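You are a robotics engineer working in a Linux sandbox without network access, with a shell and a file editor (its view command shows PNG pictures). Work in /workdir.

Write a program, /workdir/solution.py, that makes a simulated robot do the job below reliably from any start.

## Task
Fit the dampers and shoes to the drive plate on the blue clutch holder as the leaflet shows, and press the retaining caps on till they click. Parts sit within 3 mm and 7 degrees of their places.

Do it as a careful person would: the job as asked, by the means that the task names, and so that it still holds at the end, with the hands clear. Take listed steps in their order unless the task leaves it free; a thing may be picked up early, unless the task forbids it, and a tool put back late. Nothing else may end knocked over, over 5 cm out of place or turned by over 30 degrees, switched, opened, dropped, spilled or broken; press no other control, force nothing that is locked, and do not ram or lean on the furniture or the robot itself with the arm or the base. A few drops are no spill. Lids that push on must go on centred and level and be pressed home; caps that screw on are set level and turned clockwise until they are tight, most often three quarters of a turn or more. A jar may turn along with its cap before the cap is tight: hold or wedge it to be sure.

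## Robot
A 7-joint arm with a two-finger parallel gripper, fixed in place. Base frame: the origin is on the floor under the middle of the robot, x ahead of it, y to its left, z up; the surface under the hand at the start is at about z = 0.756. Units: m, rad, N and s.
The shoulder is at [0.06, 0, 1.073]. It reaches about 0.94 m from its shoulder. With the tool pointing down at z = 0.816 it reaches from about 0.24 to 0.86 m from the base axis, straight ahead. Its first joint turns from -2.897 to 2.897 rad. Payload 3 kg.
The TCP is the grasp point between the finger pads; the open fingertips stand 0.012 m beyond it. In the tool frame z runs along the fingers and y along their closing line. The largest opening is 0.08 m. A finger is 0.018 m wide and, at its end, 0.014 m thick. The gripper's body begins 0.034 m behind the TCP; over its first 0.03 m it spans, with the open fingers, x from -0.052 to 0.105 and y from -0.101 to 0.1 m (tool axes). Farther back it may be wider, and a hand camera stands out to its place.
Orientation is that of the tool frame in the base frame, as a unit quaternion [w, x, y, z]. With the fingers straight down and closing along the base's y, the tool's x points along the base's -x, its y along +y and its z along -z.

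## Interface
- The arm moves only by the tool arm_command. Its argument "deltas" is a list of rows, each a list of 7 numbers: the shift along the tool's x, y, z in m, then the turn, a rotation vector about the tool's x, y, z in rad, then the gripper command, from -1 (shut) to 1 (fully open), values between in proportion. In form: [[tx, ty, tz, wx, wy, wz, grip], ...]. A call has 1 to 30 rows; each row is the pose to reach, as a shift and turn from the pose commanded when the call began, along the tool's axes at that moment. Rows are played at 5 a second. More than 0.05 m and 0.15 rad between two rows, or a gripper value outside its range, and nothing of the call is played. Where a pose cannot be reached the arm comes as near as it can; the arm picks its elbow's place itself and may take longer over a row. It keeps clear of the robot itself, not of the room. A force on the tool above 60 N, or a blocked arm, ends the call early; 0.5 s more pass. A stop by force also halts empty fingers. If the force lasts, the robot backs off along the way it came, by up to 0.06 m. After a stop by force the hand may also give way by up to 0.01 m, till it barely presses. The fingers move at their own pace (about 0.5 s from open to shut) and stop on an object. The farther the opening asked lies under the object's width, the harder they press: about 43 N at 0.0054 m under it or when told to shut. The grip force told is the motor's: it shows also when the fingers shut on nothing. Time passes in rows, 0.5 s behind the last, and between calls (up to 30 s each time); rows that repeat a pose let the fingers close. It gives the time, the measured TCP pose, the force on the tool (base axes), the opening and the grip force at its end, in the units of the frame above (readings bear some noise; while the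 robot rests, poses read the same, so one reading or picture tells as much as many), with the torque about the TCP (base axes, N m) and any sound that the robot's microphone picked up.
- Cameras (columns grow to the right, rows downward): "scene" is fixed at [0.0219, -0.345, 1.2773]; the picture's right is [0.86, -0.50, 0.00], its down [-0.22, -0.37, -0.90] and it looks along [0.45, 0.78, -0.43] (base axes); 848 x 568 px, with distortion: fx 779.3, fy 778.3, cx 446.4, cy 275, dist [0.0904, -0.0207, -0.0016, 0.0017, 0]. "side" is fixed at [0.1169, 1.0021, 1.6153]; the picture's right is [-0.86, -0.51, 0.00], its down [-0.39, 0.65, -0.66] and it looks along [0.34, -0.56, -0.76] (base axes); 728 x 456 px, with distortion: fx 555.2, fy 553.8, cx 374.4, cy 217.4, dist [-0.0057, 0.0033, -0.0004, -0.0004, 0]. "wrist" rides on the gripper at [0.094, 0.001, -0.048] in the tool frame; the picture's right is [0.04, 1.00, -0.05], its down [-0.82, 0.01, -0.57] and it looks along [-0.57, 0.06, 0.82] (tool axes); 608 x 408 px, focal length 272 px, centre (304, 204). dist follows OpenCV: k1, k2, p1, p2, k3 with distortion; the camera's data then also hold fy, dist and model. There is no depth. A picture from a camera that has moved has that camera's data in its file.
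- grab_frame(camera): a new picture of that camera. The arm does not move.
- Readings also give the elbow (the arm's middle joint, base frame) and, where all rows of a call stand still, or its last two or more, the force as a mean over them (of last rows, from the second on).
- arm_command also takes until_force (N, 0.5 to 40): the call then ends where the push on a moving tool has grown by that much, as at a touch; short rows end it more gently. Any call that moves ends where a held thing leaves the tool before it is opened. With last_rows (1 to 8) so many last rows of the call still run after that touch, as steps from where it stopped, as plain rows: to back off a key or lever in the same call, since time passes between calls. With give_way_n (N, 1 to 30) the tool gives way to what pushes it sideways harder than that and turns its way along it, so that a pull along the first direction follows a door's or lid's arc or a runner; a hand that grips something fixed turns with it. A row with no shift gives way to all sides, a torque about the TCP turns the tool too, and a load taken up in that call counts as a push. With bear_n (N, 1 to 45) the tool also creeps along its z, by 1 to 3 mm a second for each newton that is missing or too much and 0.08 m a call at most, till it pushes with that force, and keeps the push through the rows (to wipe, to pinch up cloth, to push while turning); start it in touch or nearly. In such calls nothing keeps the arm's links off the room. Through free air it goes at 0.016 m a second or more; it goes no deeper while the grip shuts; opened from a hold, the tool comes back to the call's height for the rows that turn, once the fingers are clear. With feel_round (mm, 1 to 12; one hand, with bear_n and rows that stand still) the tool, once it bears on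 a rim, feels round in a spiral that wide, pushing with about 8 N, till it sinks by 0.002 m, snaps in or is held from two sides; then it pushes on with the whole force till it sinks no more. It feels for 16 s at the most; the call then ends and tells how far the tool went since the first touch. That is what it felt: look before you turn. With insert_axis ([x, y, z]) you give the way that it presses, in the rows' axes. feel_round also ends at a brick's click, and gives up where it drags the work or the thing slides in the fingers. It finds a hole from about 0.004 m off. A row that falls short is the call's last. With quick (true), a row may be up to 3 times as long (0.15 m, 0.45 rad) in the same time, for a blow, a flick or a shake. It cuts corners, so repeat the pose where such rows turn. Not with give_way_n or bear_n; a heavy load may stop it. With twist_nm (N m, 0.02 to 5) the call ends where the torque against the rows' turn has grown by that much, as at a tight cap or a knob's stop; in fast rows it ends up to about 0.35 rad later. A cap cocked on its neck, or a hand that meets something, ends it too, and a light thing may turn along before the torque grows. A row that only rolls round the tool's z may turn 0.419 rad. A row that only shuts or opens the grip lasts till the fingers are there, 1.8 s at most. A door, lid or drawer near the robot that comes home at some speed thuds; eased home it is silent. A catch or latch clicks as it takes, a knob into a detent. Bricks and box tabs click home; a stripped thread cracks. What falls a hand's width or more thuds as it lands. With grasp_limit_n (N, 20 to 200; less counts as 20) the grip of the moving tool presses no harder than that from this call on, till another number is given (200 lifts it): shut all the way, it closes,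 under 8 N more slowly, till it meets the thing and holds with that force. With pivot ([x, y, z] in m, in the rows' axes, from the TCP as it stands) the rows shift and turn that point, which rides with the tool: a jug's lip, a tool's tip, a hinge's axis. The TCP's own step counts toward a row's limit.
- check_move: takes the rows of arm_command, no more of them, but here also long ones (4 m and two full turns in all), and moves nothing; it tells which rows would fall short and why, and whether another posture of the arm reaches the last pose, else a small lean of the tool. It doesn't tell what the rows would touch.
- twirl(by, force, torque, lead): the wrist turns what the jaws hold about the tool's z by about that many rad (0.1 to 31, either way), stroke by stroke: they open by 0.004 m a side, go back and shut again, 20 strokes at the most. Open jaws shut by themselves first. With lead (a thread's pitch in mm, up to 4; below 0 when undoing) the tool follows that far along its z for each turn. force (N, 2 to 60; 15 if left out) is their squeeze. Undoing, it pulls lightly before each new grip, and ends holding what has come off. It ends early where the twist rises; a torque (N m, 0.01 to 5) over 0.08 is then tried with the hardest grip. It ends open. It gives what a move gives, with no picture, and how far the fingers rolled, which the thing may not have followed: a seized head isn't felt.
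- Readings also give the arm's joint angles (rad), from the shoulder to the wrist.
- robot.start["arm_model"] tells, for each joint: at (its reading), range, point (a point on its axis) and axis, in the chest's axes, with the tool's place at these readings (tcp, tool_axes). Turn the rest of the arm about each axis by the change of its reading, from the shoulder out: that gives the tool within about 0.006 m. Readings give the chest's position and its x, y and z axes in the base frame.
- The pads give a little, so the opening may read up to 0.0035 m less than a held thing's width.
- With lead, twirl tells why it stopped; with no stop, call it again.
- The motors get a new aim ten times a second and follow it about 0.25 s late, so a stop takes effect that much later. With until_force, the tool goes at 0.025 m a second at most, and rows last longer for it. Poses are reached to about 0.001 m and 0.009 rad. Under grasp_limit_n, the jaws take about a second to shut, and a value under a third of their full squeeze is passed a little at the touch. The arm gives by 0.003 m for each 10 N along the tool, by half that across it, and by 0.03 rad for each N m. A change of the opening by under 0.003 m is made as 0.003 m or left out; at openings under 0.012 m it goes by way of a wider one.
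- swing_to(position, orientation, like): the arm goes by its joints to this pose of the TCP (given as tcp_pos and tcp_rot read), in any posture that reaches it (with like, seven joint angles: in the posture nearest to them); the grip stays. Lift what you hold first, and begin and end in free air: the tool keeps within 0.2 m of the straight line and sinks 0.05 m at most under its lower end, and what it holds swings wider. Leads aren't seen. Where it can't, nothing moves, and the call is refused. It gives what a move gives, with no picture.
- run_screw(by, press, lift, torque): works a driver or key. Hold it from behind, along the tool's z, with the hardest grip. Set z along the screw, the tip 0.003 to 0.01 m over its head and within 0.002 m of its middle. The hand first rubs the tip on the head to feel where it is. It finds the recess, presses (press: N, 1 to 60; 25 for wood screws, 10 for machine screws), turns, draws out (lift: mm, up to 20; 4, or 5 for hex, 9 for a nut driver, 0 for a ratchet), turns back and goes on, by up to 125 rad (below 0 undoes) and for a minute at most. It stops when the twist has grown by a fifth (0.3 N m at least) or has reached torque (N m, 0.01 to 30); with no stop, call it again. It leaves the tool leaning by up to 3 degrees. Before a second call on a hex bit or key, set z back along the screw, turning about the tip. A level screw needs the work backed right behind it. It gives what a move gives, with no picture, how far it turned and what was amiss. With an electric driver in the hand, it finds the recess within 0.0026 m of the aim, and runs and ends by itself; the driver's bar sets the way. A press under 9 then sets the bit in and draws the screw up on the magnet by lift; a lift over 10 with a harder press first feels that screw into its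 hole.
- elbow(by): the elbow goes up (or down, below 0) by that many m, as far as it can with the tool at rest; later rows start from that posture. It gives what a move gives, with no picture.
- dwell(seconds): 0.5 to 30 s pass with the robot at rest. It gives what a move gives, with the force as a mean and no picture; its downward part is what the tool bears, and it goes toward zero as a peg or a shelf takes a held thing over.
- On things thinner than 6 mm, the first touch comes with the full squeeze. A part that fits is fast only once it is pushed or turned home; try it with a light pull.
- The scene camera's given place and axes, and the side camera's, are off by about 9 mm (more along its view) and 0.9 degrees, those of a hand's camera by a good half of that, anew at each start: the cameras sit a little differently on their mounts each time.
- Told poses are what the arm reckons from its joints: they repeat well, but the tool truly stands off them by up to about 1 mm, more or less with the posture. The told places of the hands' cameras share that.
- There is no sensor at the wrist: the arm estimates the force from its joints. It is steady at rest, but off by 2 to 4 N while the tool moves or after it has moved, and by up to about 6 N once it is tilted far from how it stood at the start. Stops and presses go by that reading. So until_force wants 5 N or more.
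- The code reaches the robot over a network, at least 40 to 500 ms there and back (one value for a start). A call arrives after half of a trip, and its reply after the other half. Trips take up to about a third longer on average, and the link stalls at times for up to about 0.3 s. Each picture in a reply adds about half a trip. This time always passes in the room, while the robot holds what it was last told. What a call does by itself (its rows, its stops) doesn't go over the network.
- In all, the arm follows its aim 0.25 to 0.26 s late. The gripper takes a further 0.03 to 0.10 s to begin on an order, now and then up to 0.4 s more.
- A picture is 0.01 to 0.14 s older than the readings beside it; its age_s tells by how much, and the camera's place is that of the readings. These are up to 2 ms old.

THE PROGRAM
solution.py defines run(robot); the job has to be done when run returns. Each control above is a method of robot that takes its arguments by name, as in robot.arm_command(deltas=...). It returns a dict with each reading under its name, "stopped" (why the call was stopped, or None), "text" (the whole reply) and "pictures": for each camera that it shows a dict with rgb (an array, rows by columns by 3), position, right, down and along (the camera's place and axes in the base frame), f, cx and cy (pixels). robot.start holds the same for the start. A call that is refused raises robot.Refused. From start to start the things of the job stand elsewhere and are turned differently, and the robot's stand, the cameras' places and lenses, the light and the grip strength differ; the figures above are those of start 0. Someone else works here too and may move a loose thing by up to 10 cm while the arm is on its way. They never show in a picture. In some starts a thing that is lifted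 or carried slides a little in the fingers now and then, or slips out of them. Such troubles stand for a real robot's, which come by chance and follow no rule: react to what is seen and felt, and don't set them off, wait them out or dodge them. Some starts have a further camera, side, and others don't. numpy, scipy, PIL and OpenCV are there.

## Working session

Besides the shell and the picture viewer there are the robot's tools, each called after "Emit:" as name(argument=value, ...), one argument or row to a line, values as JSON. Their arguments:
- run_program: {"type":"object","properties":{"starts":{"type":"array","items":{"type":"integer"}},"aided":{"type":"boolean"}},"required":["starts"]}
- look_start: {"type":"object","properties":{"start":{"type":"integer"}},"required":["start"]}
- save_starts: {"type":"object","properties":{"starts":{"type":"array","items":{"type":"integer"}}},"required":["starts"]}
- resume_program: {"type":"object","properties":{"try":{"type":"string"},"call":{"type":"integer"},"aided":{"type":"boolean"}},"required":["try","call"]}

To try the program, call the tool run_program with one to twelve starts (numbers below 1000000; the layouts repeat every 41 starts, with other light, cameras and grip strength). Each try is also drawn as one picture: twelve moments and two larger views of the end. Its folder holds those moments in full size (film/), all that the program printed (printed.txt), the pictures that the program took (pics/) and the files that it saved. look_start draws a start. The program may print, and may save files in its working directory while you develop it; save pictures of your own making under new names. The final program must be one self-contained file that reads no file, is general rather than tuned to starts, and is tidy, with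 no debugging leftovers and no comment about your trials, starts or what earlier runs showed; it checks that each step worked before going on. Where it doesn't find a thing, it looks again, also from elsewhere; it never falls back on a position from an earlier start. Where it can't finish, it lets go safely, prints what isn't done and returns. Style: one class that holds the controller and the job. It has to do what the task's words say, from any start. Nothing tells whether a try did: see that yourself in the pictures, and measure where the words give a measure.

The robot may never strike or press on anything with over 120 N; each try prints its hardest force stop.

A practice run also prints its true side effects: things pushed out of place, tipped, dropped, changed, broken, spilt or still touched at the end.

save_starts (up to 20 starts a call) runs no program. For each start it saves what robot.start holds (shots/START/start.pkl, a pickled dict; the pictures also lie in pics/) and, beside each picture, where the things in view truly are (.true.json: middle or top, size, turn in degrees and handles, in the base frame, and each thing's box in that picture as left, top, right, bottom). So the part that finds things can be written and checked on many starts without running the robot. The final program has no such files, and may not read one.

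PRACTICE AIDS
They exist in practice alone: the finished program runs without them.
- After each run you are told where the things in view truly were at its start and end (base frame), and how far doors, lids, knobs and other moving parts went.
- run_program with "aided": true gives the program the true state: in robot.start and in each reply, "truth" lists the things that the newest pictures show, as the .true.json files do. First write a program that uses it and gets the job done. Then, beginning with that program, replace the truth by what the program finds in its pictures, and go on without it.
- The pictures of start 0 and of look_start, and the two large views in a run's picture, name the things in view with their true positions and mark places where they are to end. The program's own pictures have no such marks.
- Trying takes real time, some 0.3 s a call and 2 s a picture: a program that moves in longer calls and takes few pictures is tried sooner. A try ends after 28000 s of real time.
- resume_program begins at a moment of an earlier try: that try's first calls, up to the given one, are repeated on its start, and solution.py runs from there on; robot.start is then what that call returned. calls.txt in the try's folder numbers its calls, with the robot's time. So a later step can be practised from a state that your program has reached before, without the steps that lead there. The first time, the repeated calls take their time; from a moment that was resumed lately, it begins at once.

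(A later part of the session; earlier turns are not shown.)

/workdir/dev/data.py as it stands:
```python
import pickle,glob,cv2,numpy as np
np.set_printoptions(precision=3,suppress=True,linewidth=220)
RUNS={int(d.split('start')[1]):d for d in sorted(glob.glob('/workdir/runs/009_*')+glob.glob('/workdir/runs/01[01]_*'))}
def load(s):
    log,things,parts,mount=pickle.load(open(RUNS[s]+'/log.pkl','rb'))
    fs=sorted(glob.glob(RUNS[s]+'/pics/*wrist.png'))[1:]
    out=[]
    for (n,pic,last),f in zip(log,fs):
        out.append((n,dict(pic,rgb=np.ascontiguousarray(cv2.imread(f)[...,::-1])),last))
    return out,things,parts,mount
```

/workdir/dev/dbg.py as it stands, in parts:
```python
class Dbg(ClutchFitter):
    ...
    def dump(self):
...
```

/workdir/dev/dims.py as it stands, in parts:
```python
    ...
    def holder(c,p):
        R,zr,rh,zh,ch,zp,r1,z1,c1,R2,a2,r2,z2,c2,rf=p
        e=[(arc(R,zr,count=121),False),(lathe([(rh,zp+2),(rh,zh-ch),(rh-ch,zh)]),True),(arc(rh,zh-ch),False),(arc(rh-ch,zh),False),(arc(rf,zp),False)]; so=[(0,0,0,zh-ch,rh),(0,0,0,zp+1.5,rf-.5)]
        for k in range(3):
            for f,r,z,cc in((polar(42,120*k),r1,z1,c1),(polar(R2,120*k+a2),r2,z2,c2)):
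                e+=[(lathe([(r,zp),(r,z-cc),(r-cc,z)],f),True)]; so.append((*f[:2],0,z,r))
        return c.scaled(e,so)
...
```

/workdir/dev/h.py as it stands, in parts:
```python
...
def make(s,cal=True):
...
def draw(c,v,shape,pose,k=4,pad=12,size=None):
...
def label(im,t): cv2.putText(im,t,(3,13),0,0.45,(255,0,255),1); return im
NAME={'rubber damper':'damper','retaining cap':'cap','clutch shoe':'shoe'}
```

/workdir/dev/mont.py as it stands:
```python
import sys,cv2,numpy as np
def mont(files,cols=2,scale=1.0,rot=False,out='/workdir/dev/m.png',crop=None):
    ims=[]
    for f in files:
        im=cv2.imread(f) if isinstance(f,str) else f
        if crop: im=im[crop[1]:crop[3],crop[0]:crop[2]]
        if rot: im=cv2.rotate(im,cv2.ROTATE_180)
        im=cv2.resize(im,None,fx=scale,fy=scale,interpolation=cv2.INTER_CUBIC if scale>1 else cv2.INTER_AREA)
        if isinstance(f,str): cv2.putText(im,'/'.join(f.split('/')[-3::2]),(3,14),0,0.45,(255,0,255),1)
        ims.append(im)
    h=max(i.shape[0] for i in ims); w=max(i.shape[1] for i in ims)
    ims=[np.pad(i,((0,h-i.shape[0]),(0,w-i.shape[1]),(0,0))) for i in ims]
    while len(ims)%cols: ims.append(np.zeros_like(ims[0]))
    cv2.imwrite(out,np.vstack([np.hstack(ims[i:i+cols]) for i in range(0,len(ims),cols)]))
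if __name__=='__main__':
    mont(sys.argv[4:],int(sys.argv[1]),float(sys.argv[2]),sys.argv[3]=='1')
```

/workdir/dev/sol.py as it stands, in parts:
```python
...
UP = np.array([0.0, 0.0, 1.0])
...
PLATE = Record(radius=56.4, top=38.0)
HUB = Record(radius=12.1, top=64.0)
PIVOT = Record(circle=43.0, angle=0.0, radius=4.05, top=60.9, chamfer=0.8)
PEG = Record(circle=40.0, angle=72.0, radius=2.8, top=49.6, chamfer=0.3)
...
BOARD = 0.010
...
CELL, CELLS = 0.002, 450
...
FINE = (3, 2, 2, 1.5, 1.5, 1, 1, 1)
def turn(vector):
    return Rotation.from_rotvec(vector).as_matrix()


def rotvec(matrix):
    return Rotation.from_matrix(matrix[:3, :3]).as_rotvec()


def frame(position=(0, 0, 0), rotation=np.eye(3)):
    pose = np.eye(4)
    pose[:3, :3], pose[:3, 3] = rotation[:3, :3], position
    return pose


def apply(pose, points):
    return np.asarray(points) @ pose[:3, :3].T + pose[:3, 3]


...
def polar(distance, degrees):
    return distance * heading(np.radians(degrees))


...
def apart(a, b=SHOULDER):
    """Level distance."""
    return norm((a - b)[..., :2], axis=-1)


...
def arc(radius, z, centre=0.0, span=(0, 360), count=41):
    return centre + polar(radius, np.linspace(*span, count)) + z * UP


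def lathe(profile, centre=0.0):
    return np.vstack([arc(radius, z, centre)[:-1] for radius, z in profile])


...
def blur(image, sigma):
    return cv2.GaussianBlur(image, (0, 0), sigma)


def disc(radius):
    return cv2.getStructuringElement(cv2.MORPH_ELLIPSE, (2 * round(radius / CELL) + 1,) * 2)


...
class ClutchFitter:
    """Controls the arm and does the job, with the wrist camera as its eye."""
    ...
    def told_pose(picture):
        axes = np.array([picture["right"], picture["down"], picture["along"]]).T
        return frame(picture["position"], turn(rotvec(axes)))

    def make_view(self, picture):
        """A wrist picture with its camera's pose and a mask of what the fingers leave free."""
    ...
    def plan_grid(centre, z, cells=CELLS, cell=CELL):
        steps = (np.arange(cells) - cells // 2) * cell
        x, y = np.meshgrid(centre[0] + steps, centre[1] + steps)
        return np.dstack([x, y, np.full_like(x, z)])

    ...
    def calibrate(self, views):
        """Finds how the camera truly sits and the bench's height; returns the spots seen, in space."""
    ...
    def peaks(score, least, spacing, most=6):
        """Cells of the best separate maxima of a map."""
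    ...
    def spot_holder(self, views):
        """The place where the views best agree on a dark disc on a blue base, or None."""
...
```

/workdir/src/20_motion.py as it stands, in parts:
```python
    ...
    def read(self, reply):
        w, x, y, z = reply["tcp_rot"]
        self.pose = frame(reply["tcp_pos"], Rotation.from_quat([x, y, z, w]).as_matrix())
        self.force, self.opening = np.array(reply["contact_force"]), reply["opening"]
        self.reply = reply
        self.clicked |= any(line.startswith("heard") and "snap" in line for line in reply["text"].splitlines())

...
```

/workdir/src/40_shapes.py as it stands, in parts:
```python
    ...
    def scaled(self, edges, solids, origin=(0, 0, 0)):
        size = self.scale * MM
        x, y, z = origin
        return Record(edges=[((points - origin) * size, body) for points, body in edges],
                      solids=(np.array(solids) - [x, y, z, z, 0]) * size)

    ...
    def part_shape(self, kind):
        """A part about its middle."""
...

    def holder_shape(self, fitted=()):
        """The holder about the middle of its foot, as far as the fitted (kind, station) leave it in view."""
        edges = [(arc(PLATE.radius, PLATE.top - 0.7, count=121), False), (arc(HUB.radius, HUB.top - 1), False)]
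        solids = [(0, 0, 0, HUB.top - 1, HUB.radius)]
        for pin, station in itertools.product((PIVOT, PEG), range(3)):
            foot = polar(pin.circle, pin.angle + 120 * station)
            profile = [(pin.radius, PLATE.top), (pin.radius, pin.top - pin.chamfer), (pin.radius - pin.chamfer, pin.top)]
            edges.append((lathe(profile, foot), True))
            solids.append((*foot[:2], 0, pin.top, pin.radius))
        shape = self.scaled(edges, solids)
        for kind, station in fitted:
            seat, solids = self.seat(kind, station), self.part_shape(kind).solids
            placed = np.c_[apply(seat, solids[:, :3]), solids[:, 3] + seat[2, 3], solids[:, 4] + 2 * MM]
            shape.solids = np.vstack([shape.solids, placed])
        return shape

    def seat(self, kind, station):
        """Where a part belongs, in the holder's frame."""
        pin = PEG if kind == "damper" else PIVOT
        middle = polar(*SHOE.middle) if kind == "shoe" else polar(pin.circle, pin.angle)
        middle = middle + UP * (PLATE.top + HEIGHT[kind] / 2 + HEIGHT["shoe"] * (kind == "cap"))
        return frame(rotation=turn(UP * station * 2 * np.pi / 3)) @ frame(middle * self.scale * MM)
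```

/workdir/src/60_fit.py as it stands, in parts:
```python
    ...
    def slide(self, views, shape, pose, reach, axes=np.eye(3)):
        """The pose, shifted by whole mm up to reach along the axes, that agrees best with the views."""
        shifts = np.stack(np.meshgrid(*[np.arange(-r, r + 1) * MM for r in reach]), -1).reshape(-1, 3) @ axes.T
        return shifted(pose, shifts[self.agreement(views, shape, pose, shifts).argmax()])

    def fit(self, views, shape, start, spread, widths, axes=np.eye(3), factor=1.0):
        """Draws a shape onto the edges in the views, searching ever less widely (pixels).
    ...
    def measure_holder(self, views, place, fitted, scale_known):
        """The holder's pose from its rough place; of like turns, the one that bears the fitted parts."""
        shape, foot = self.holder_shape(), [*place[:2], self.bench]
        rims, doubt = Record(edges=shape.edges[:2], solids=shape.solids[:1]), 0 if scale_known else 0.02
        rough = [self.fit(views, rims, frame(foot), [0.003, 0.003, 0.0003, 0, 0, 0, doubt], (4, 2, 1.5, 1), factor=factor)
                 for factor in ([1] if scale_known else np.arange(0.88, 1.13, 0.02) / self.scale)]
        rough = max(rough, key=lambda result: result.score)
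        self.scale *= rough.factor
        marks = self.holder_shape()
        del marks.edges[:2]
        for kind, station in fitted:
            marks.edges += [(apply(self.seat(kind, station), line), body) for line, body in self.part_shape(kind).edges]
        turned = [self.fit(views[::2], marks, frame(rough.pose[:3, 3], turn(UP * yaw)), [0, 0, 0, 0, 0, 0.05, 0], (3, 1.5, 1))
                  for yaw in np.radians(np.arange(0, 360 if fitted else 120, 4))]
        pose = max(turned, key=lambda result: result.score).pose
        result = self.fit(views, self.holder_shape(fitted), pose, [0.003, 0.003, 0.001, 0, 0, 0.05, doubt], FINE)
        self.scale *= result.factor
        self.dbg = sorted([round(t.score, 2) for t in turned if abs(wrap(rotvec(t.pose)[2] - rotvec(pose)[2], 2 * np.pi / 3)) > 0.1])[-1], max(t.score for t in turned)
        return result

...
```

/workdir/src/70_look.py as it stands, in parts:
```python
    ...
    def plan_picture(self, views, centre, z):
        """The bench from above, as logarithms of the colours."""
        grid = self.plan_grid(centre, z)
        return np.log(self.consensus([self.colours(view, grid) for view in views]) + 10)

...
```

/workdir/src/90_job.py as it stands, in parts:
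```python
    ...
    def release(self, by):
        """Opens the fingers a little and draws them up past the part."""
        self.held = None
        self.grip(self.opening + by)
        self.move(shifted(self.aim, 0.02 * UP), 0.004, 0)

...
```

View /workdir/dev/m.png

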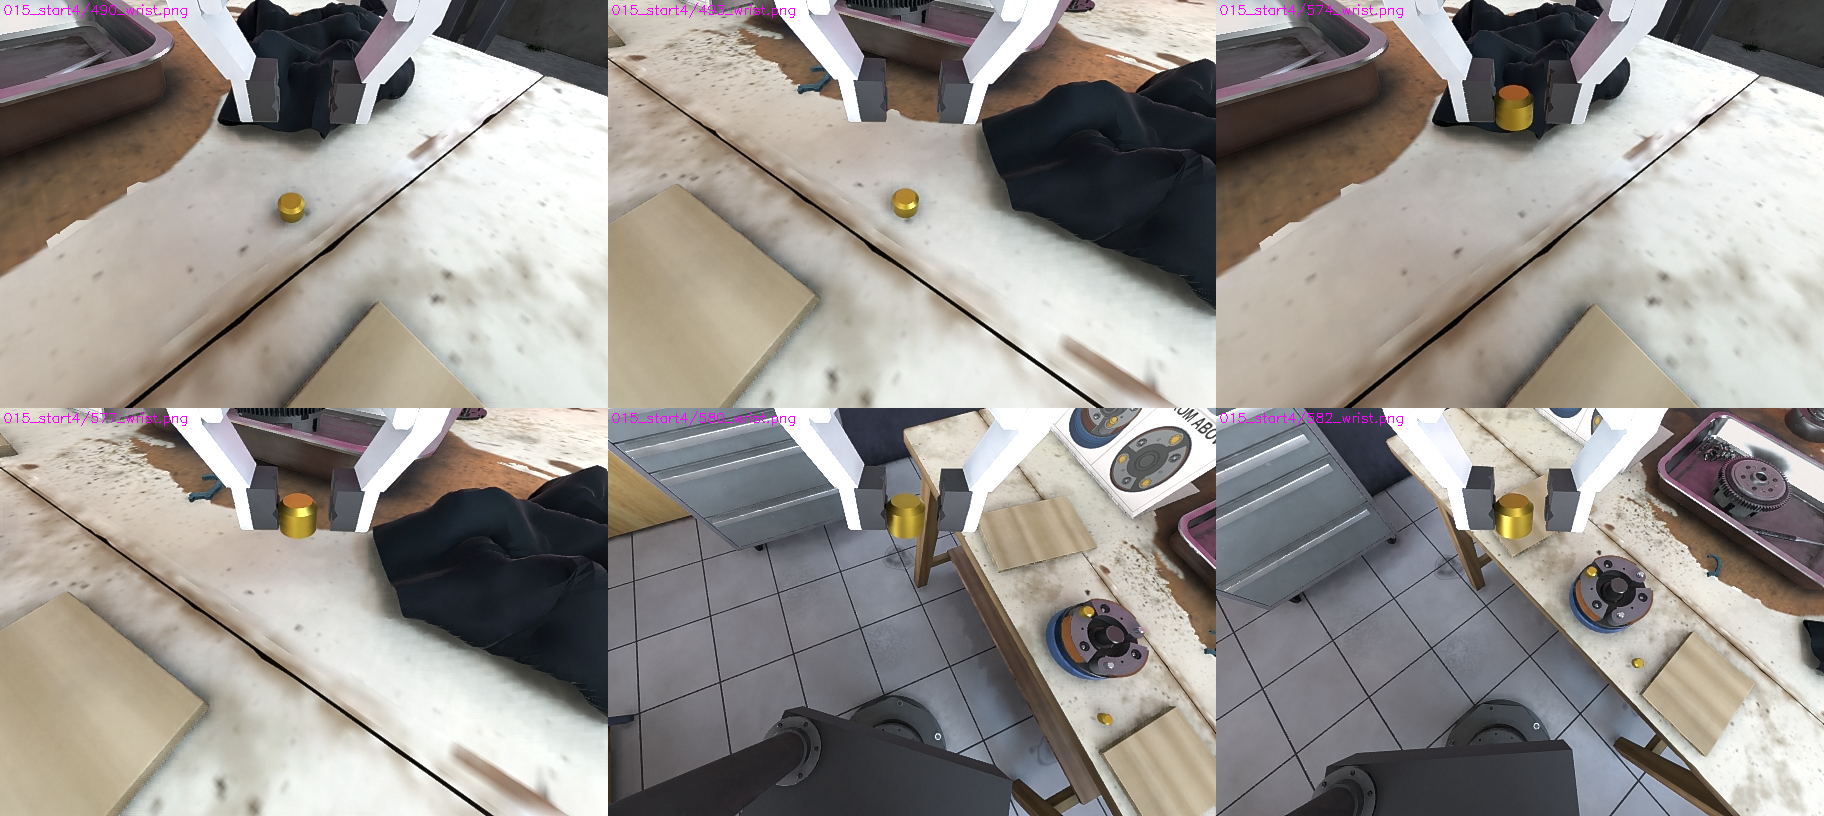

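```bash
cd /workdir
python - <<'EOF'
p='src/40_shapes.py'; s=open(p).read()
a=s.index("    def holder_shape"); b=s.index("    def seat(")
s=s[:a]+'''    def holder_shape(self, fitted=()):
        """The holder about the middle of its foot, with the fitted (kind, station)."""
        edges, solids = [(arc(HUB.radius, HUB.top - 1), False)], [(0, 0, 0, HUB.top - 1, HUB.radius)]
        edges += [(arc(PLATE.radius, PLATE.top - 0.7, span=(120 * station, 120 * station + 120)), False)
                  for station in range(3) if ("shoe", station) not in fitted]
        for pin, station in itertools.product((PIVOT, PEG), range(3)):
            foot = polar(pin.circle, pin.angle + 120 * station)
            profile = [(pin.radius, PLATE.top), (pin.radius, pin.top - pin.chamfer), (pin.radius - pin.chamfer, pin.top)]
            edges.append((lathe(profile, foot), True))
            solids.append((*foot[:2], 0, pin.top, pin.radius))
        shape = self.scaled(edges, solids)
        for kind, station in fitted:
            seat, part = self.seat(kind, station), self.part_shape(kind)
            placed = np.c_[apply(seat, part.solids[:, :3]), part.solids[:, 3:] + [seat[2, 3], 0]]
            shape.solids = np.vstack([shape.solids, placed])
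            shape.edges += [(apply(seat, line), body) for line, body in part.edges if kind != "damper"]
        return shape

'''+s[b:]
open(p,'w').write(s)
p='src/60_fit.py'; s=open(p).read()
s=s.replace("Record(edges=shape.edges[:2], solids=shape.solids[:1])","Record(edges=shape.edges[:4], solids=shape.solids[:1])").replace("del marks.edges[:2]","del marks.edges[:4]")
open(p,'w').write(s)
EOF
cd dev; cat > t20.py <<'EOF'
from h import *
import json
R='/workdir/runs/015_start4/pics/'
def pic(k):
    p=json.load(open(R+'%03d_wrist.json'%k)); p['rgb']=cv2.imread(R+'%03d_wrist.png'%k)[...,::-1]; return p
st=pickle.load(open('/workdir/shots/4/start.pkl','rb'))
w,x,y,z=st['tcp_rot']; P=frame(st['tcp_pos'],Rotation.from_quat([x,y,z,w]).as_matrix())
c=object.__new__(ClutchFitter); c.mount=inv(P)@c.told_pose(pic(1)); c.fix=np.eye(4); c.opening=.08; c.bench=.756; c.scale=1.; c.held=None
V=[c.make_view(pic(k)) for k in (3,6,8,11,13,15,18,20,23,25,28,30,33,38,41,45,48,52,55)]
cloud=c.calibrate(V); r=c.measure_holder(V[-6:],c.spot_holder(V[-6:]),[],False)
np.set_printoptions(precision=4,suppress=True)
print(c.bench,c.scale,r.pose[:3,3],np.degrees(rotvec(r.pose)),c.fix[:3,3],np.degrees(rotvec(c.fix)))
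H=frame([.2436,.4494,r.pose[2,3]],turn(UP*np.radians(25)))
fitted=[(k,s) for k in('damper','shoe') for s in range(3)]+[('cap',1)]
ims=[]
for k in (402,406,409,412,419,422,424,432,516,524):
    c.opening=.0146; v=c.make_view(pic(k)); shape=c.holder_shape(fitted)
    q=c.fit([v],shape,c.slide([v],shape,H,(5,5,0)),[.003,.003,0,0,0,.05,0],FINE)
    print(k,v.tool[:3,3],round(q.score,2),q.pose[:3,3],np.degrees(rotvec(q.pose))[2].round(1),apply(q.pose,c.seat('cap',2)[:3,3]))
    ims.append(draw(c,v,shape,q.pose,size=600))
mont(ims[4:],3)
EOF
python t20.py
```

```text
0.7546350014045592 1.0551751550751158 [0.2466 0.4458 0.7543] [ 0.     -0.     29.3948] [0.0007 0.0004 0.0006] [0.1487 0.0724 0.1929]
402 [0.2827 0.3477 0.8259] 0.71 [0.2437 0.4499 0.7543] 25.2 [0.24   0.4047 0.816 ]
406 [0.4036 0.2586 0.8356] 0.0 [0.2386 0.4444 0.7543] 25.0 [0.2346 0.3992 0.816 ]
409 [0.3974 0.2711 0.8362] 0.37 [0.2433 0.4501 0.7543] 25.4 [0.2397 0.4048 0.816 ]
412 [0.3929 0.2606 0.8085] 0.0 [0.2386 0.4444 0.7543] 25.0 [0.2346 0.3992 0.816 ]
419 [0.3931 0.2613 0.8164] 0.0 [0.2386 0.4444 0.7543] 25.0 [0.2346 0.3992 0.816 ]
422 [0.2399 0.4033 0.8665] 0.69 [0.2435 0.4489 0.7543] 24.4 [0.2391 0.4037 0.816 ]
424 [0.2397 0.405  0.8384] 0.7 [0.2432 0.4487 0.7543] 24.2 [0.2386 0.4036 0.816 ]
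432 [0.2402 0.4068 0.839 ] 0.71 [0.2433 0.449  0.7543] 24.2 [0.2388 0.4038 0.816 ]
516 [0.2408 0.4055 0.8383] 0.7 [0.2433 0.4487 0.7543] 24.2 [0.2388 0.4036 0.816 ]
524 [0.2408 0.4059 0.8388] 0.7 [0.2433 0.4488 0.7543] 24.2 [0.2388 0.4036 0.816 ]
```

View /workdir/dev/m.png

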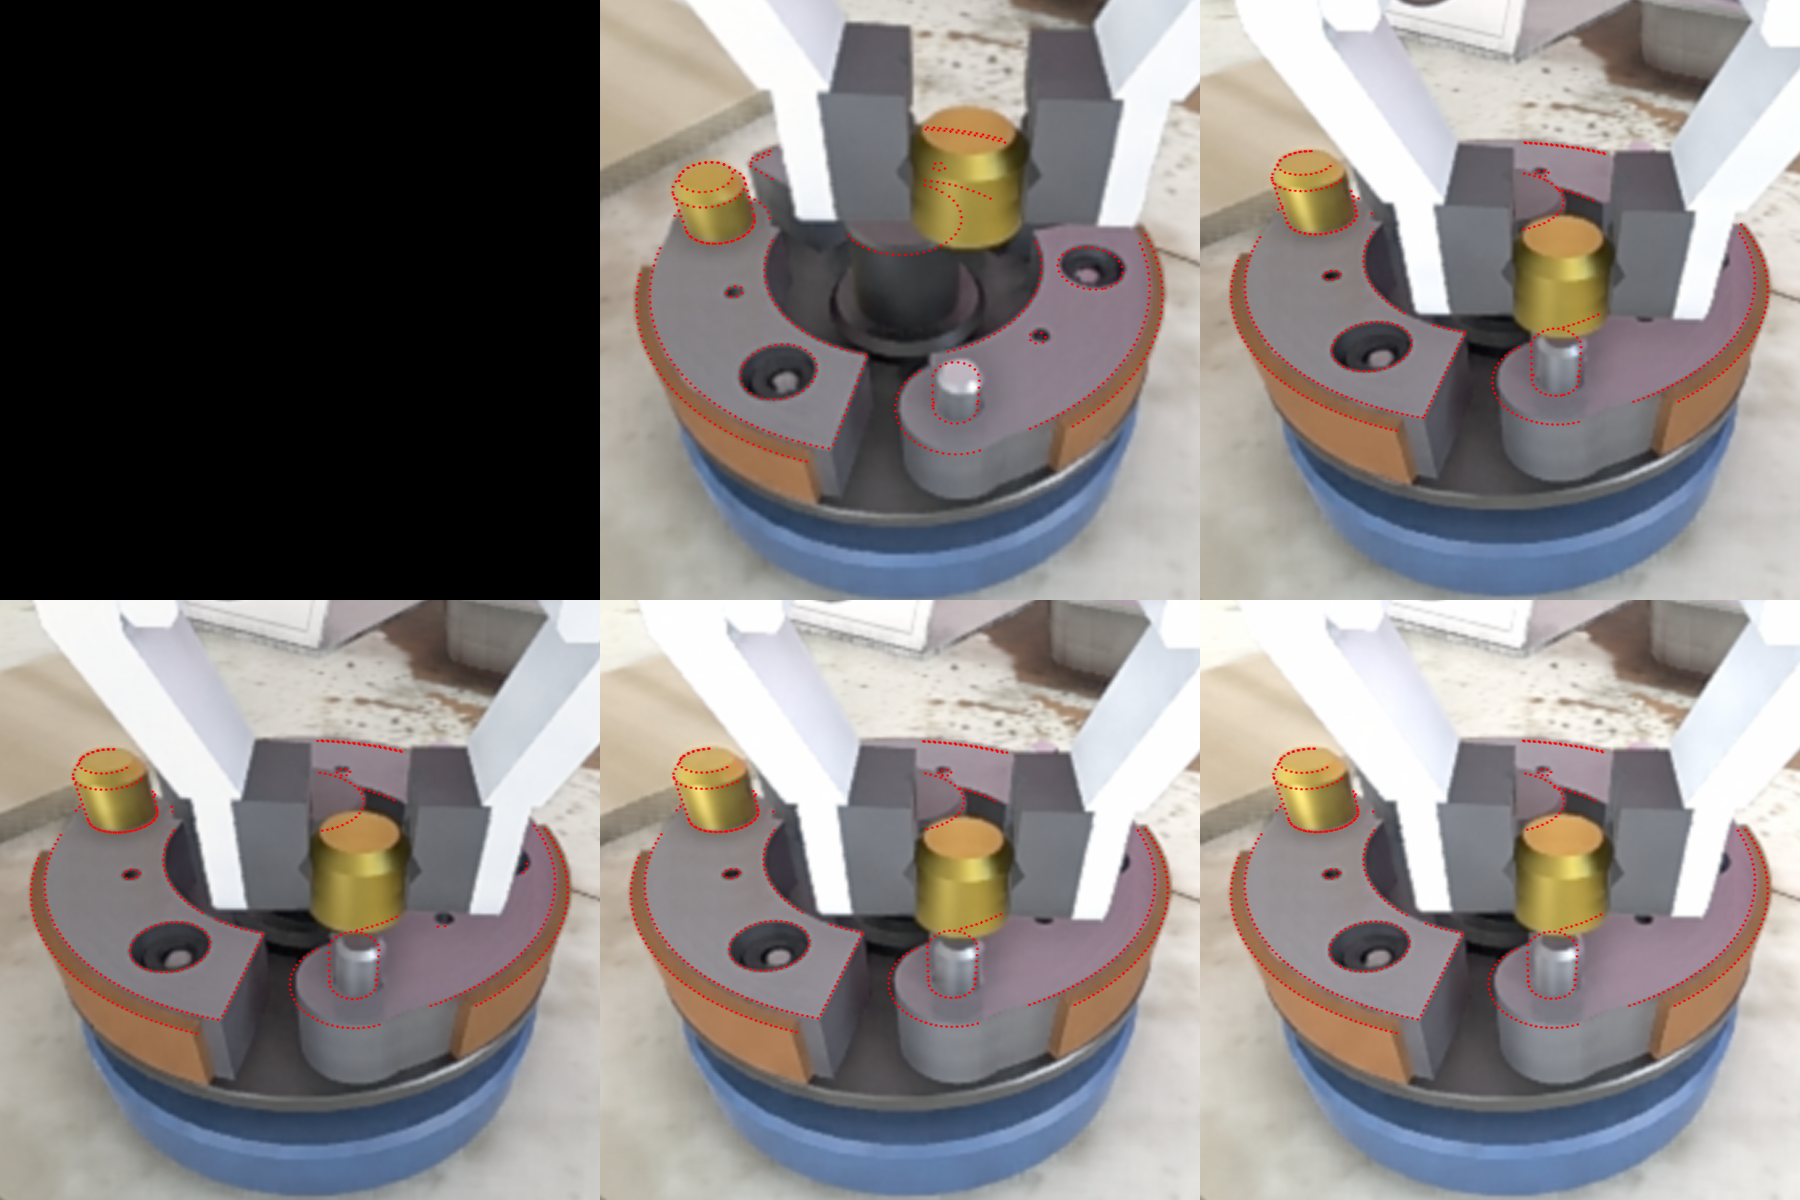

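```bash
cd /workdir/dev; cat t12.py; cat data.py; python - <<'EOF'
from h import *
c,V,things,parts=make(0)
for t in things:
    if t['name'] not in NAME: print(t)
EOF
```

```text
from h import *
import os
exec(open('dbg.py').read())
ims=[]
for s in (list(map(int,sys.argv[1:])) or sorted(RUNS)):
    c,V,things,parts=make(s); c.__class__=Dbg; c.lines=[]; c.reply={'time_s':0}; c.scale,c.holder=pickle.load(open(f'cache/H{s}.pkl','rb')); t=time.time()
    c.map_scenery(V['survey'],c.cloud); c.list_parts(V['survey']); c.dump(); ims.append(label(cv2.imread('plan.png'),str(s))); out=f'{s} spots {len(c.free_spots)}'
    for kind in KINDS:
        T=np.array([p['centre'] for p in parts if NAME[p['name']]==kind])
        out+=f' | {kind}'+''.join(' %.2f%s'%(k.score,'' if apart(k.pose[:3,3],T).min()<(0.007 if kind=='shoe' else 0.003) else '(%.0f)'%(apart(k.pose[:3,3],T).min()*1e3)) for k in c.loose if k.kind==kind)
    print(out,'%.0fs'%(time.time()-t),flush=True)
mont(ims[:12],4,.9)
import pickle,glob,cv2,numpy as np
np.set_printoptions(precision=3,suppress=True,linewidth=220)
RUNS={int(d.split('start')[1]):d for d in sorted(glob.glob('/workdir/runs/009_*')+glob.glob('/workdir/runs/01[01]_*'))}
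def load(s):
    log,things,parts,mount=pickle.load(open(RUNS[s]+'/log.pkl','rb'))
    fs=sorted(glob.glob(RUNS[s]+'/pics/*wrist.png'))[1:]
    out=[]
    for (n,pic,last),f in zip(log,fs):
        out.append((n,dict(pic,rgb=np.ascontiguousarray(cv2.imread(f)[...,::-1])),last))
    return out,things,parts,mount
{'name': 'clutch holder', 'centre': [0.424, 0.302, 0.788], 'size': [0.114, 0.114, 0.063], 'yaw': -172.0, 'tilt': 0, 'foot_top_z': [0.756, 0.819]}
{'name': 'damper board', 'centre': [0.483, 0.151, 0.762], 'size': [0.125, 0.148, 0.011], 'yaw': -77.0, 'tilt': 0, 'foot_top_z': [0.756, 0.767]}
{'name': 'shoe board', 'centre': [0.416, 0.51, 0.762], 'size': [0.145, 0.218, 0.01], 'yaw': -84.0, 'tilt': 0, 'foot_top_z': [0.756, 0.767]}
{'name': 'broken clip', 'centre': [0.603, 0.35, 0.758], 'size': [0.03, 0.052, 0.004], 'yaw': -93.0, 'tilt': 180, 'foot_top_z': [0.756, 0.76]}
{'name': 'hand file', 'centre': [0.815, 0.245, 0.761], 'size': [0.234, 0.014, 0.005], 'yaw': -42.0, 'tilt': 0, 'foot_top_z': [0.758, 0.763]}
{'name': 'snap ring', 'centre': [0.828, 0.359, 0.8], 'size': [0.117, 0.117, 0.002], 'yaw': -29.0, 'tilt': 0, 'foot_top_z': [0.799, 0.801]}
{'name': 'ring gear', 'centre': [0.828, 0.359, 0.79], 'size': [0.152, 0.152, 0.017], 'yaw': -29.0, 'tilt': 0, 'foot_top_z': [0.781, 0.798]}
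```

```bash
cd /workdir/dev; cat > t21.py <<'EOF'
from h import *
D={}
for s in sorted(RUNS):
    c,V,things,parts=make(s); c.scale,c.holder=pickle.load(open(f'cache/H{s}.pkl','rb'))
    centre=c.holder[:3,3]
    D[s]=dict(grid=c.plan_grid(centre,c.bench).astype(np.float32),foot=c.plan_picture(V['survey'],centre,c.bench),top=c.plan_picture(V['survey'],centre,c.bench+BOARD),cloud=c.cloud,bench=c.bench,centre=centre,things=things,parts=parts)
pickle.dump(D,open('cache/plans.pkl','wb'))
EOF
time python t21.py; cat > t22.py <<'EOF'
from h import *
D=pickle.load(open('cache/plans.pkl','rb')); ims=[]
for s,d in list(D.items())[:12]:
    grid,foot,top,cloud,centre=d['grid'],d['foot'],d['top'],d['cloud'],d['centre']
    spots=np.unique(cloud,axis=0); spots=spots[cKDTree(spots).query(spots,4)[0][:,-1]<0.004]
    tall=spots[(spots[:,2]>d['bench']+0.035)&(apart(spots,centre)>0.1)]
    near=foot[(apart(grid,centre)<0.3)&np.isfinite(foot[...,0])]; plain=np.median(near[near[:,2]>np.quantile(near[:,2],.7)],0)
    w=np.nan_to_num((top-plain)@[1,0,-1]); im=cv2.applyColorMap(((w+.1)/.4*255).clip(0,255).astype(np.uint8),cv2.COLORMAP_TURBO)
    for p in tall: cv2.circle(im,tuple(np.round((p[:2]-grid[0,0,:2])/CELL).astype(int).tolist()),1,(255,255,255))
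    ims.append(label(im[::-1].copy(),str(s)))
mont(ims,4,1)
EOF
python t22.py
```

```text
real	0m32.549s
user	0m32.274s
sys	0m1.193s
```

View /workdir/dev/m.png

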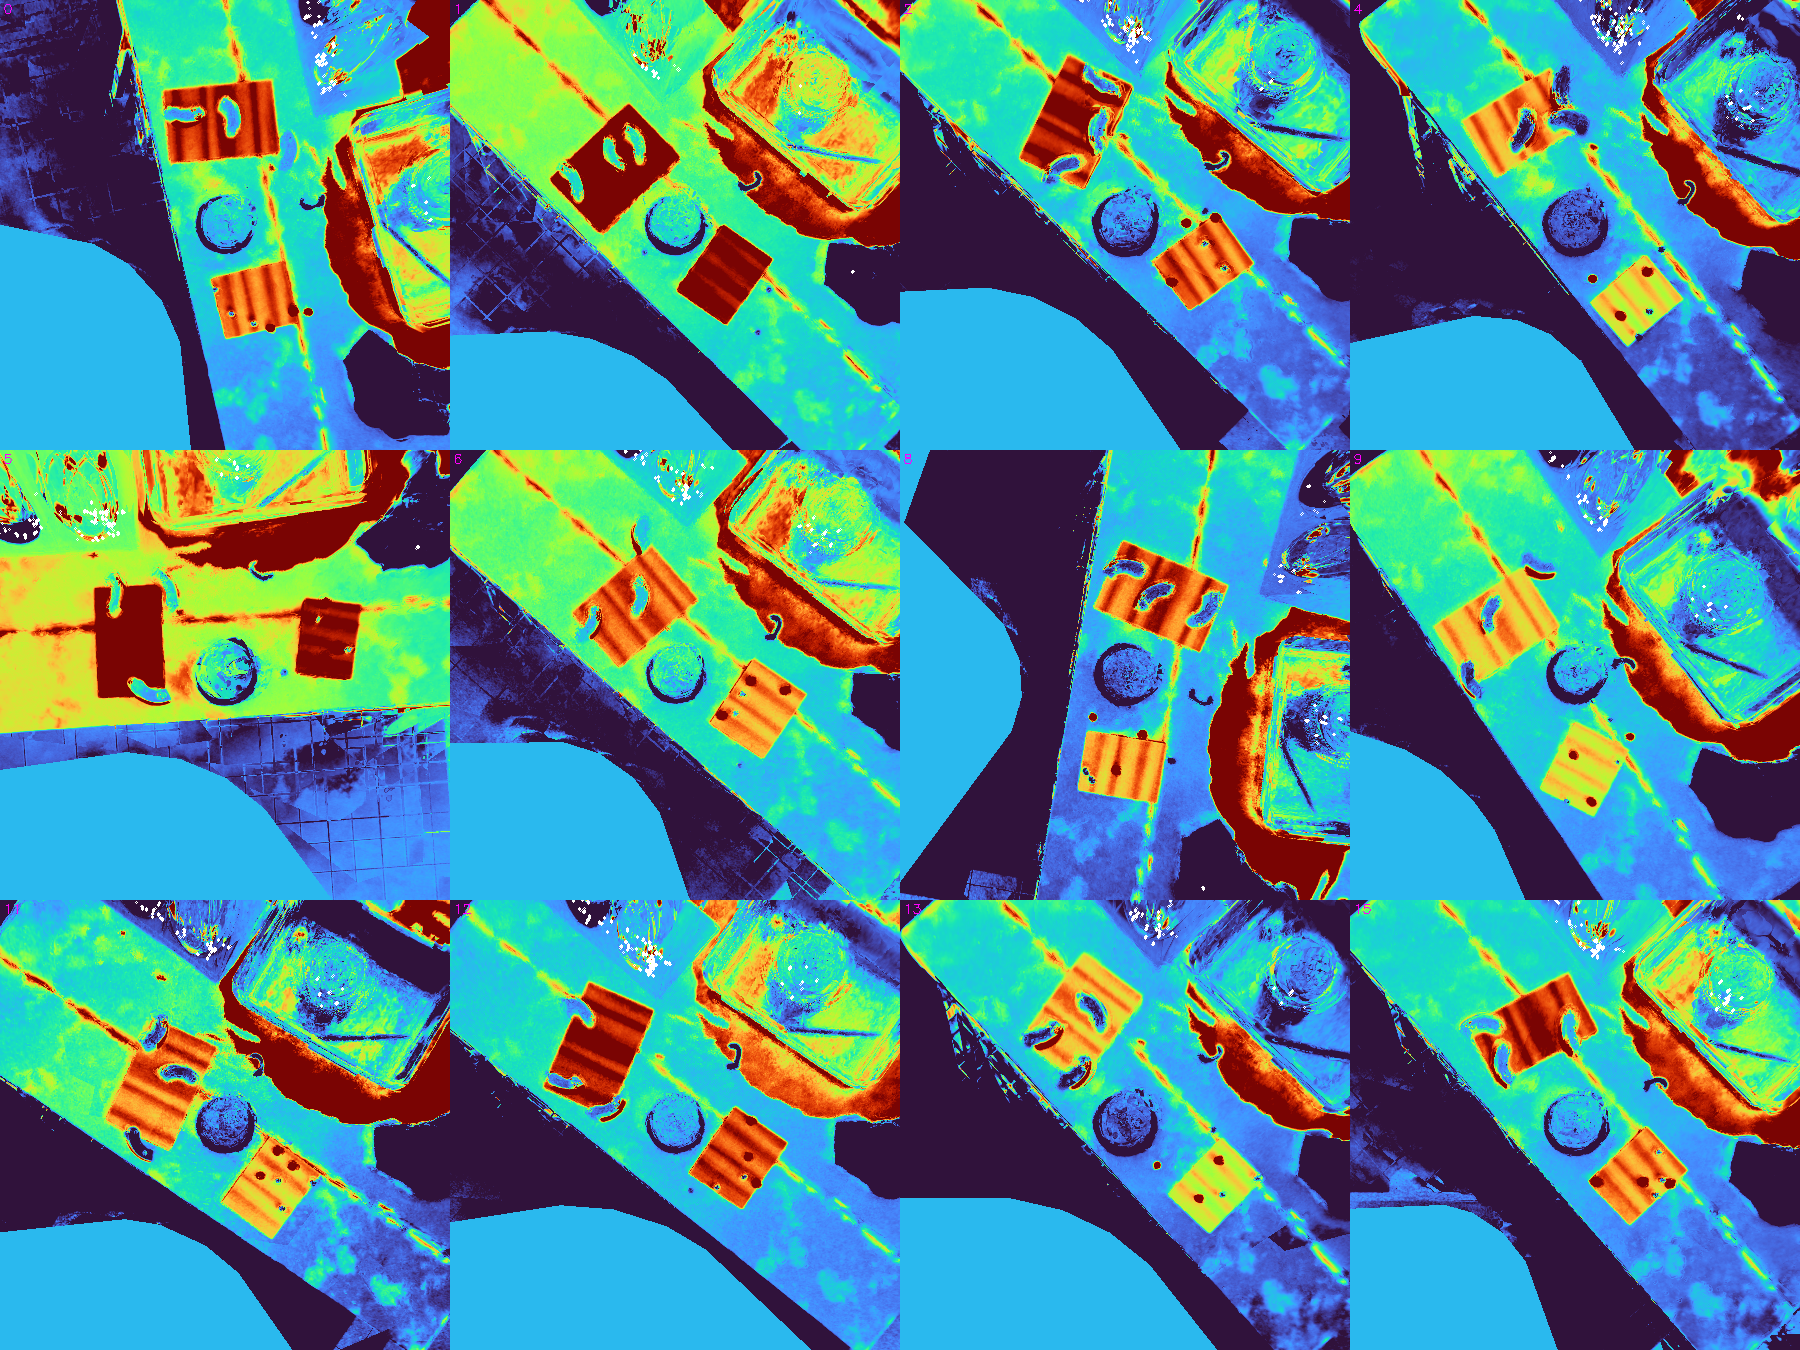

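```bash
cd /workdir/dev; cat > t22.py <<'EOF'
from h import *
D=pickle.load(open('cache/plans.pkl','rb')); ims=[]
def patches(mask, radius):
    return cv2.morphologyEx(mask.astype(np.uint8), cv2.MORPH_OPEN, disc(radius))
for s,d in list(D.items()):
    grid,foot,top,cloud,centre=d['grid'],d['foot'],d['top'],d['cloud'],d['centre']
    near=apart(grid,centre)<0.38
    top=np.nan_to_num(top); light=top[...,0]-np.quantile(top[near][:,0],.8)
    warmth=top@[1,0,-1]; terms=np.dstack([grid[...,:2],np.ones(light.shape)]); plain=bright=(light>-0.5)&near
    for _ in range(4):
        extra=warmth-terms@np.linalg.lstsq(terms[plain],warmth[plain])[0]
        plain=bright&(extra<0.05)&(extra>-.1)
    wood=patches(1-patches(~((extra>0.08)&(light>-0.6)),0.003),0.014)
    im=cv2.applyColorMap(((extra+.1)/.4*255).clip(0,255).astype(np.uint8),cv2.COLORMAP_TURBO); im[wood==0]//=2
    out=str(s)
    B=[t for t in d['things'] if 'board' in t['name']]
    for contour in cv2.findContours(1-patches(1-wood,0.016),cv2.RETR_EXTERNAL,cv2.CHAIN_APPROX_SIMPLE)[0]:
        if cv2.contourArea(contour)*CELL**2>0.008:
            box_=cv2.boxPoints(cv2.minAreaRect(contour)); cv2.polylines(im,[box_.round().astype(np.int32)],True,(255,255,255))
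            C=box_*CELL+grid[0,0,:2]; b=min(B,key=lambda b:norm(C.mean(0)-b['centre'][:2]))
            L=(C-b['centre'][:2])@turn(UP*np.radians(b['yaw']))[:2,:2]; e=(abs(L)-np.array(b['size'][:2])/2)*1e3
            out+='  | %.0f %.0f'%(e.min(),e.max())
    print(out,len(B))
    ims.append(label(im[::-1].copy(),str(s)))
mont(ims,7,.6)
EOF
python t22.py
```

```text
0  | 97 354  | 22 154  | -31 379 2
1  | -59 359  | -38 694 2
2  | -78 720 2
4  | -54 307  | 72 281  | -7 65  | -61 418 2
5  | -55 200  | -5 111  | -7 206  | -46 451 2
6  | -49 354  | -57 370 2
8  | -22 476  | -5 197  | -58 404  | -111 586  | 111 339 2
9  | -55 172  | 91 306  | -32 365 2
11  | -19 385  | -34 83  | -2 18 2
12  | 44 122  | -91 372 2
13  | -28 326  | -22 330 2
15  | 2 267  | -29 362  | -93 551 2
19  | -57 438  | -44 659 2
20  | -29 36  | 6 381  | 0 8 2
21  | -45 73  | -39 398  | -0 4 2
22  | 55 269  | -49 419 2
23  | 36 171  | 4 359 2
27  | -23 343  | -11 224  | -26 151  | -9 72 2
28  | 38 386  | -54 393  | -76 564 2
29  | -4 11  | -48 397  | -13 18  | 64 170  | 106 356 2
30  | 59 202  | -74 631  | -23 519 2
31  | -66 447  | 13 326  | -34 534  | 9 391 2
32  | -55 244  | -30 378 2
34  | 49 390  | 11 148  | -25 526 2
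35  | -25 276  | -36 355 2
36  | 38 279  | 2 23  | -45 362 2
39  | 34 168  | -74 686 2
40  | 2 4  | 18 318  | -47 348  | -2 8 2
```

View /workdir/dev/m.png

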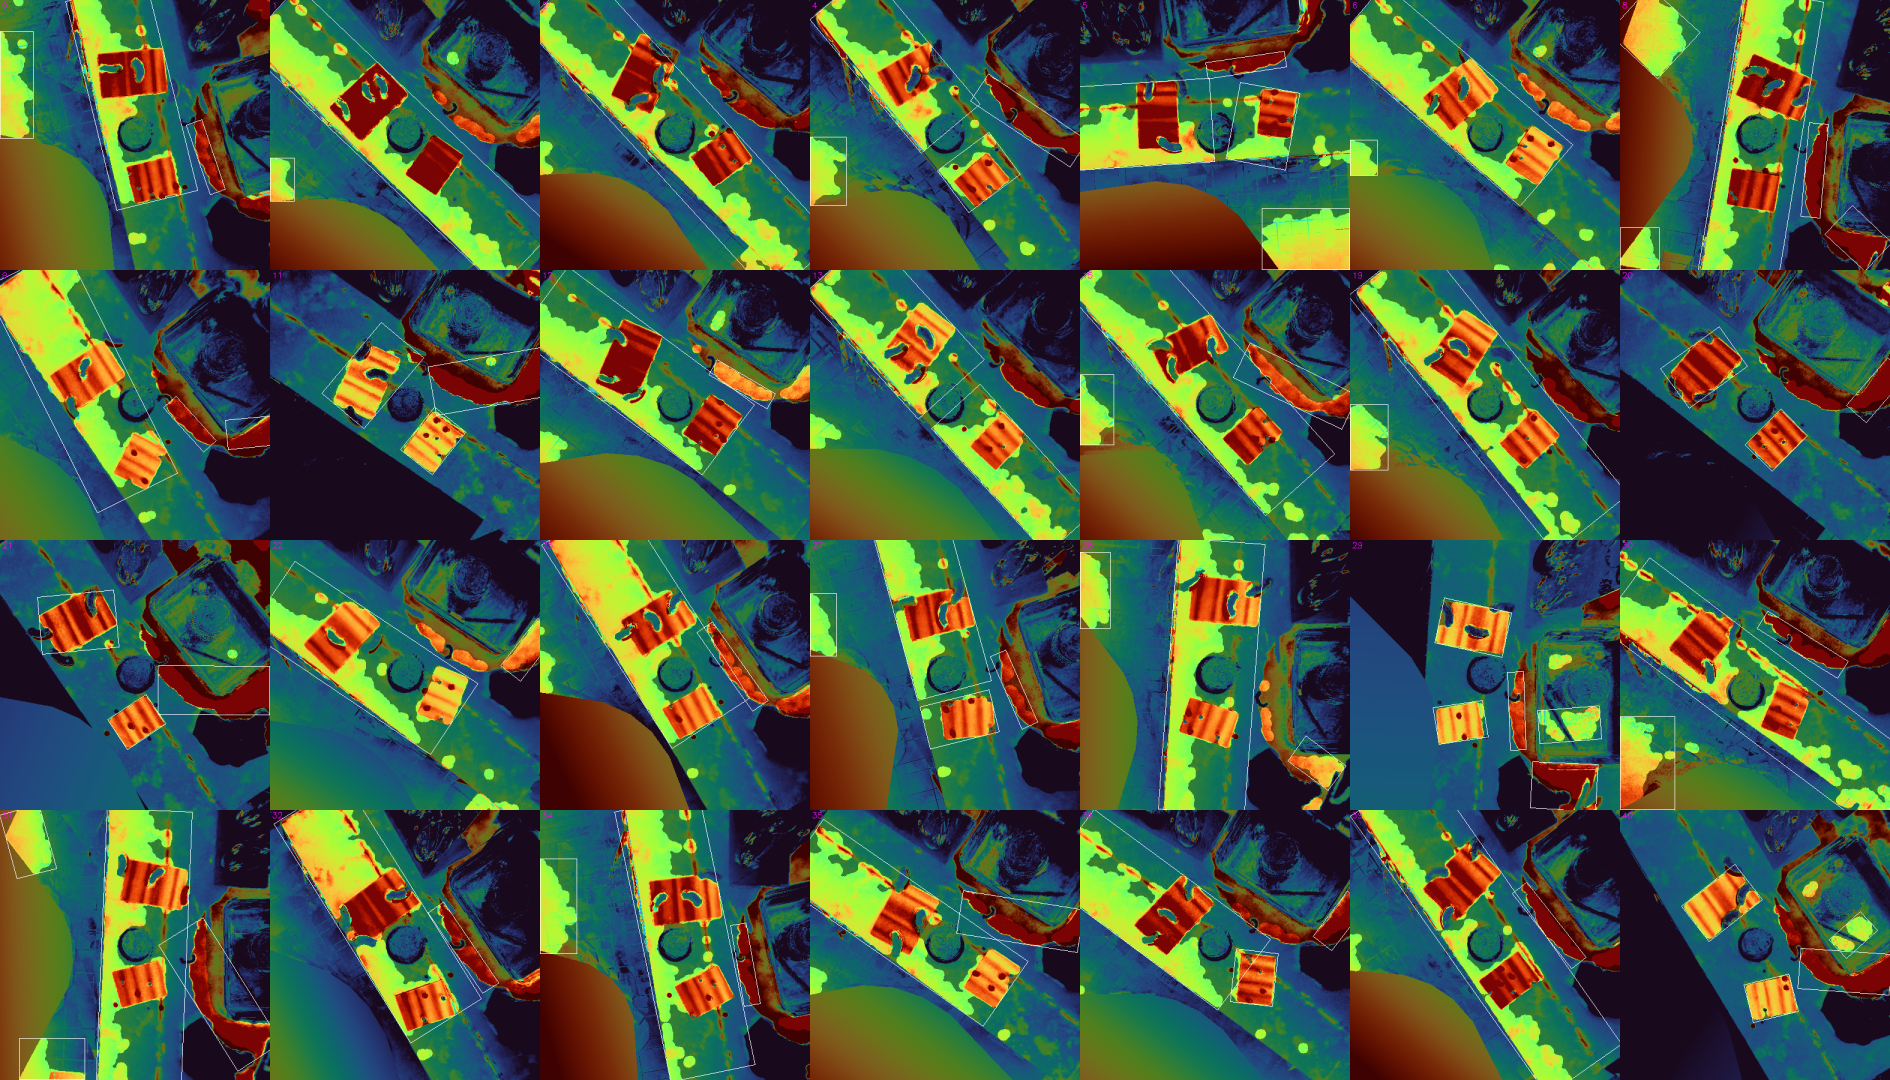

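```bash
cd /workdir/dev; cat > t22.py <<'EOF'
from h import *
D=pickle.load(open('cache/plans.pkl','rb')); ims=[]
def rectangle(warmth,row,column,angle):
    axes=turn(UP*angle)[:2,:2]
    patch=cv2.warpAffine(warmth,np.c_[axes,[column,row]-axes@[90,90]],(181,181),flags=cv2.WARP_INVERSE_MAP+cv2.INTER_LINEAR)
    spans,steps=[(60,120)],[]
    for _ in range(4):
        rise=np.gradient(patch[slice(*spans[-1])],axis=1).clip(-.05,.05).mean(0)*np.hanning(361)[90:-90]
        spans.append((rise[:80].argmax(),101+rise[101:].argmin())); steps+=list(abs(rise[list(spans[-1])])); patch=patch.T
    (x0,x1),(y0,y1)=spans[-2:]
    return np.prod(steps[-4:])**.25,(np.array([(x0,y0),(x1,y0),(x1,y1),(x0,y1)])-90)@axes.T+[column,row]
for s,d in list(D.items()):
    grid,foot,top,cloud,centre=d['grid'],d['foot'],d['top'],d['cloud'],d['centre']; t=time.time()
    near=foot[(apart(grid,centre)<0.3)&np.isfinite(foot[...,0])]; plain=np.median(near[near[:,2]>np.quantile(near[:,2],.7)],0)
    top=np.nan_to_num(top-plain); warmth=(top@[1,0,-1]).clip(-.03,.4).astype(np.float32)
    im=cv2.applyColorMap(((warmth+.1)/.4*255).clip(0,255).astype(np.uint8),cv2.COLORMAP_TURBO)
    out=str(s); B=[t for t in d['things'] if 'board' in t['name']]
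    core=blur(warmth.clip(0,.25)*(top[...,2]>-.6),12)*(apart(grid,centre)<.35)
    for row,column in ClutchFitter.peaks(core,0.07,70,4):
        sc,box_=max((rectangle(warmth,row,column,a) for a in np.radians(np.arange(90))),key=lambda r:r[0])
        cv2.polylines(im,[box_.round().astype(np.int32)],True,(255,255,255) if sc>.022 else (0,0,0),2)
        C=box_*CELL+grid[0,0,:2]; b=min(B,key=lambda b:norm(C.mean(0)-b['centre'][:2]))
        L=(C-b['centre'][:2])@turn(UP*np.radians(b['yaw']))[:2,:2]; e=(abs(L)-np.array(b['size'][:2])/2)*1e3
        out+='  | %.3f %.0f %.0f'%(sc,e.min(),e.max())
    print(out,'%.1fs'%(time.time()-t))
    ims.append(label(im[::-1].copy(),str(s)))
mont(ims,7,.5)
EOF
python t22.py
```

```text
0  | 0.029 -97 5  | 0.041 0 3  | 0.032 -0 5  | 0.014 -64 83 0.1s
1  | 0.045 -1 3  | 0.036 -2 6  | 0.030 -99 5  | 0.010 -90 135 0.1s
2  | 0.032 -37 7  | 0.043 -2 7  | 0.014 -68 29  | 0.016 -101 48 0.1s
4  | 0.023 -80 3  | 0.043 -1 3  | 0.015 -54 15  | 0.012 -23 102 0.1s
5  | 0.030 -3 59  | 0.040 -2 6  | 0.013 -80 195  | 0.010 -17 102 0.1s
6  | 0.027 -0 3  | 0.041 -2 3  | 0.019 -46 4  | 0.007 -86 171 0.1s
8  | 0.040 -2 5  | 0.032 -2 5  | 0.020 -86 44  | 0.013 -101 124 0.1s
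9  | 0.021 -4 21  | 0.032 -2 4  | 0.015 -84 21  | 0.007 -103 159 0.1s
11  | 0.025 1 3  | 0.023 -68 7  | 0.039 0 4  | 0.015 -88 146 0.1s
12  | 0.033 -3 4  | 0.044 -1 4  | 0.014 -75 32 0.1s
13  | 0.022 -2 6  | 0.035 -2 3  | 0.012 -93 60 0.1s
15  | 0.031 -4 7  | 0.043 -3 4  | 0.013 -84 122 0.1s
19  | 0.029 -101 4  | 0.038 -3 4  | 0.028 -88 7  | 0.011 -57 124 0.1s
20  | 0.029 -3 5  | 0.044 -1 3  | 0.020 -90 50  | 0.014 -54 136 0.1s
21  | 0.032 -3 5  | 0.045 -3 3  | 0.013 -78 114 0.1s
22  | 0.025 -2 6  | 0.033 -1 5  | 0.019 -87 42 0.1s
23  | 0.028 -106 2  | 0.035 -0 2  | 0.017 -78 16 0.1s
27  | 0.030 -3 5  | 0.041 0 3  | 0.031 -95 2  | 0.010 -88 185 0.1s
28  | 0.027 1 6  | 0.029 -108 7  | 0.035 0 5 0.1s
29  | 0.031 -1 2  | 0.034 -18 3  | 0.013 -66 18  | 0.015 -91 36 0.1s
30  | 0.026 -33 5  | 0.035 -0 2 0.1s
31  | 0.025 -0 12  | 0.037 -0 3  | 0.026 -80 5  | 0.009 -88 194 0.1s
32  | 0.025 -18 1  | 0.035 -3 6  | 0.016 -55 73  | 0.011 -78 108 0.1s
34  | 0.027 -1 4  | 0.037 -4 5  | 0.013 -81 44 0.1s
35  | 0.024 -1 3  | 0.036 -3 5  | 0.011 -47 51 0.1s
36  | 0.043 -3 3  | 0.033 -113 5  | 0.035 -87 5  | 0.014 -89 94 0.1s
39  | 0.030 -3 5  | 0.041 -1 3  | 0.018 -69 62  | 0.010 -74 163 0.1s
40  | 0.029 -1 2  | 0.041 -2 5  | 0.008 -39 73 0.1s
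```

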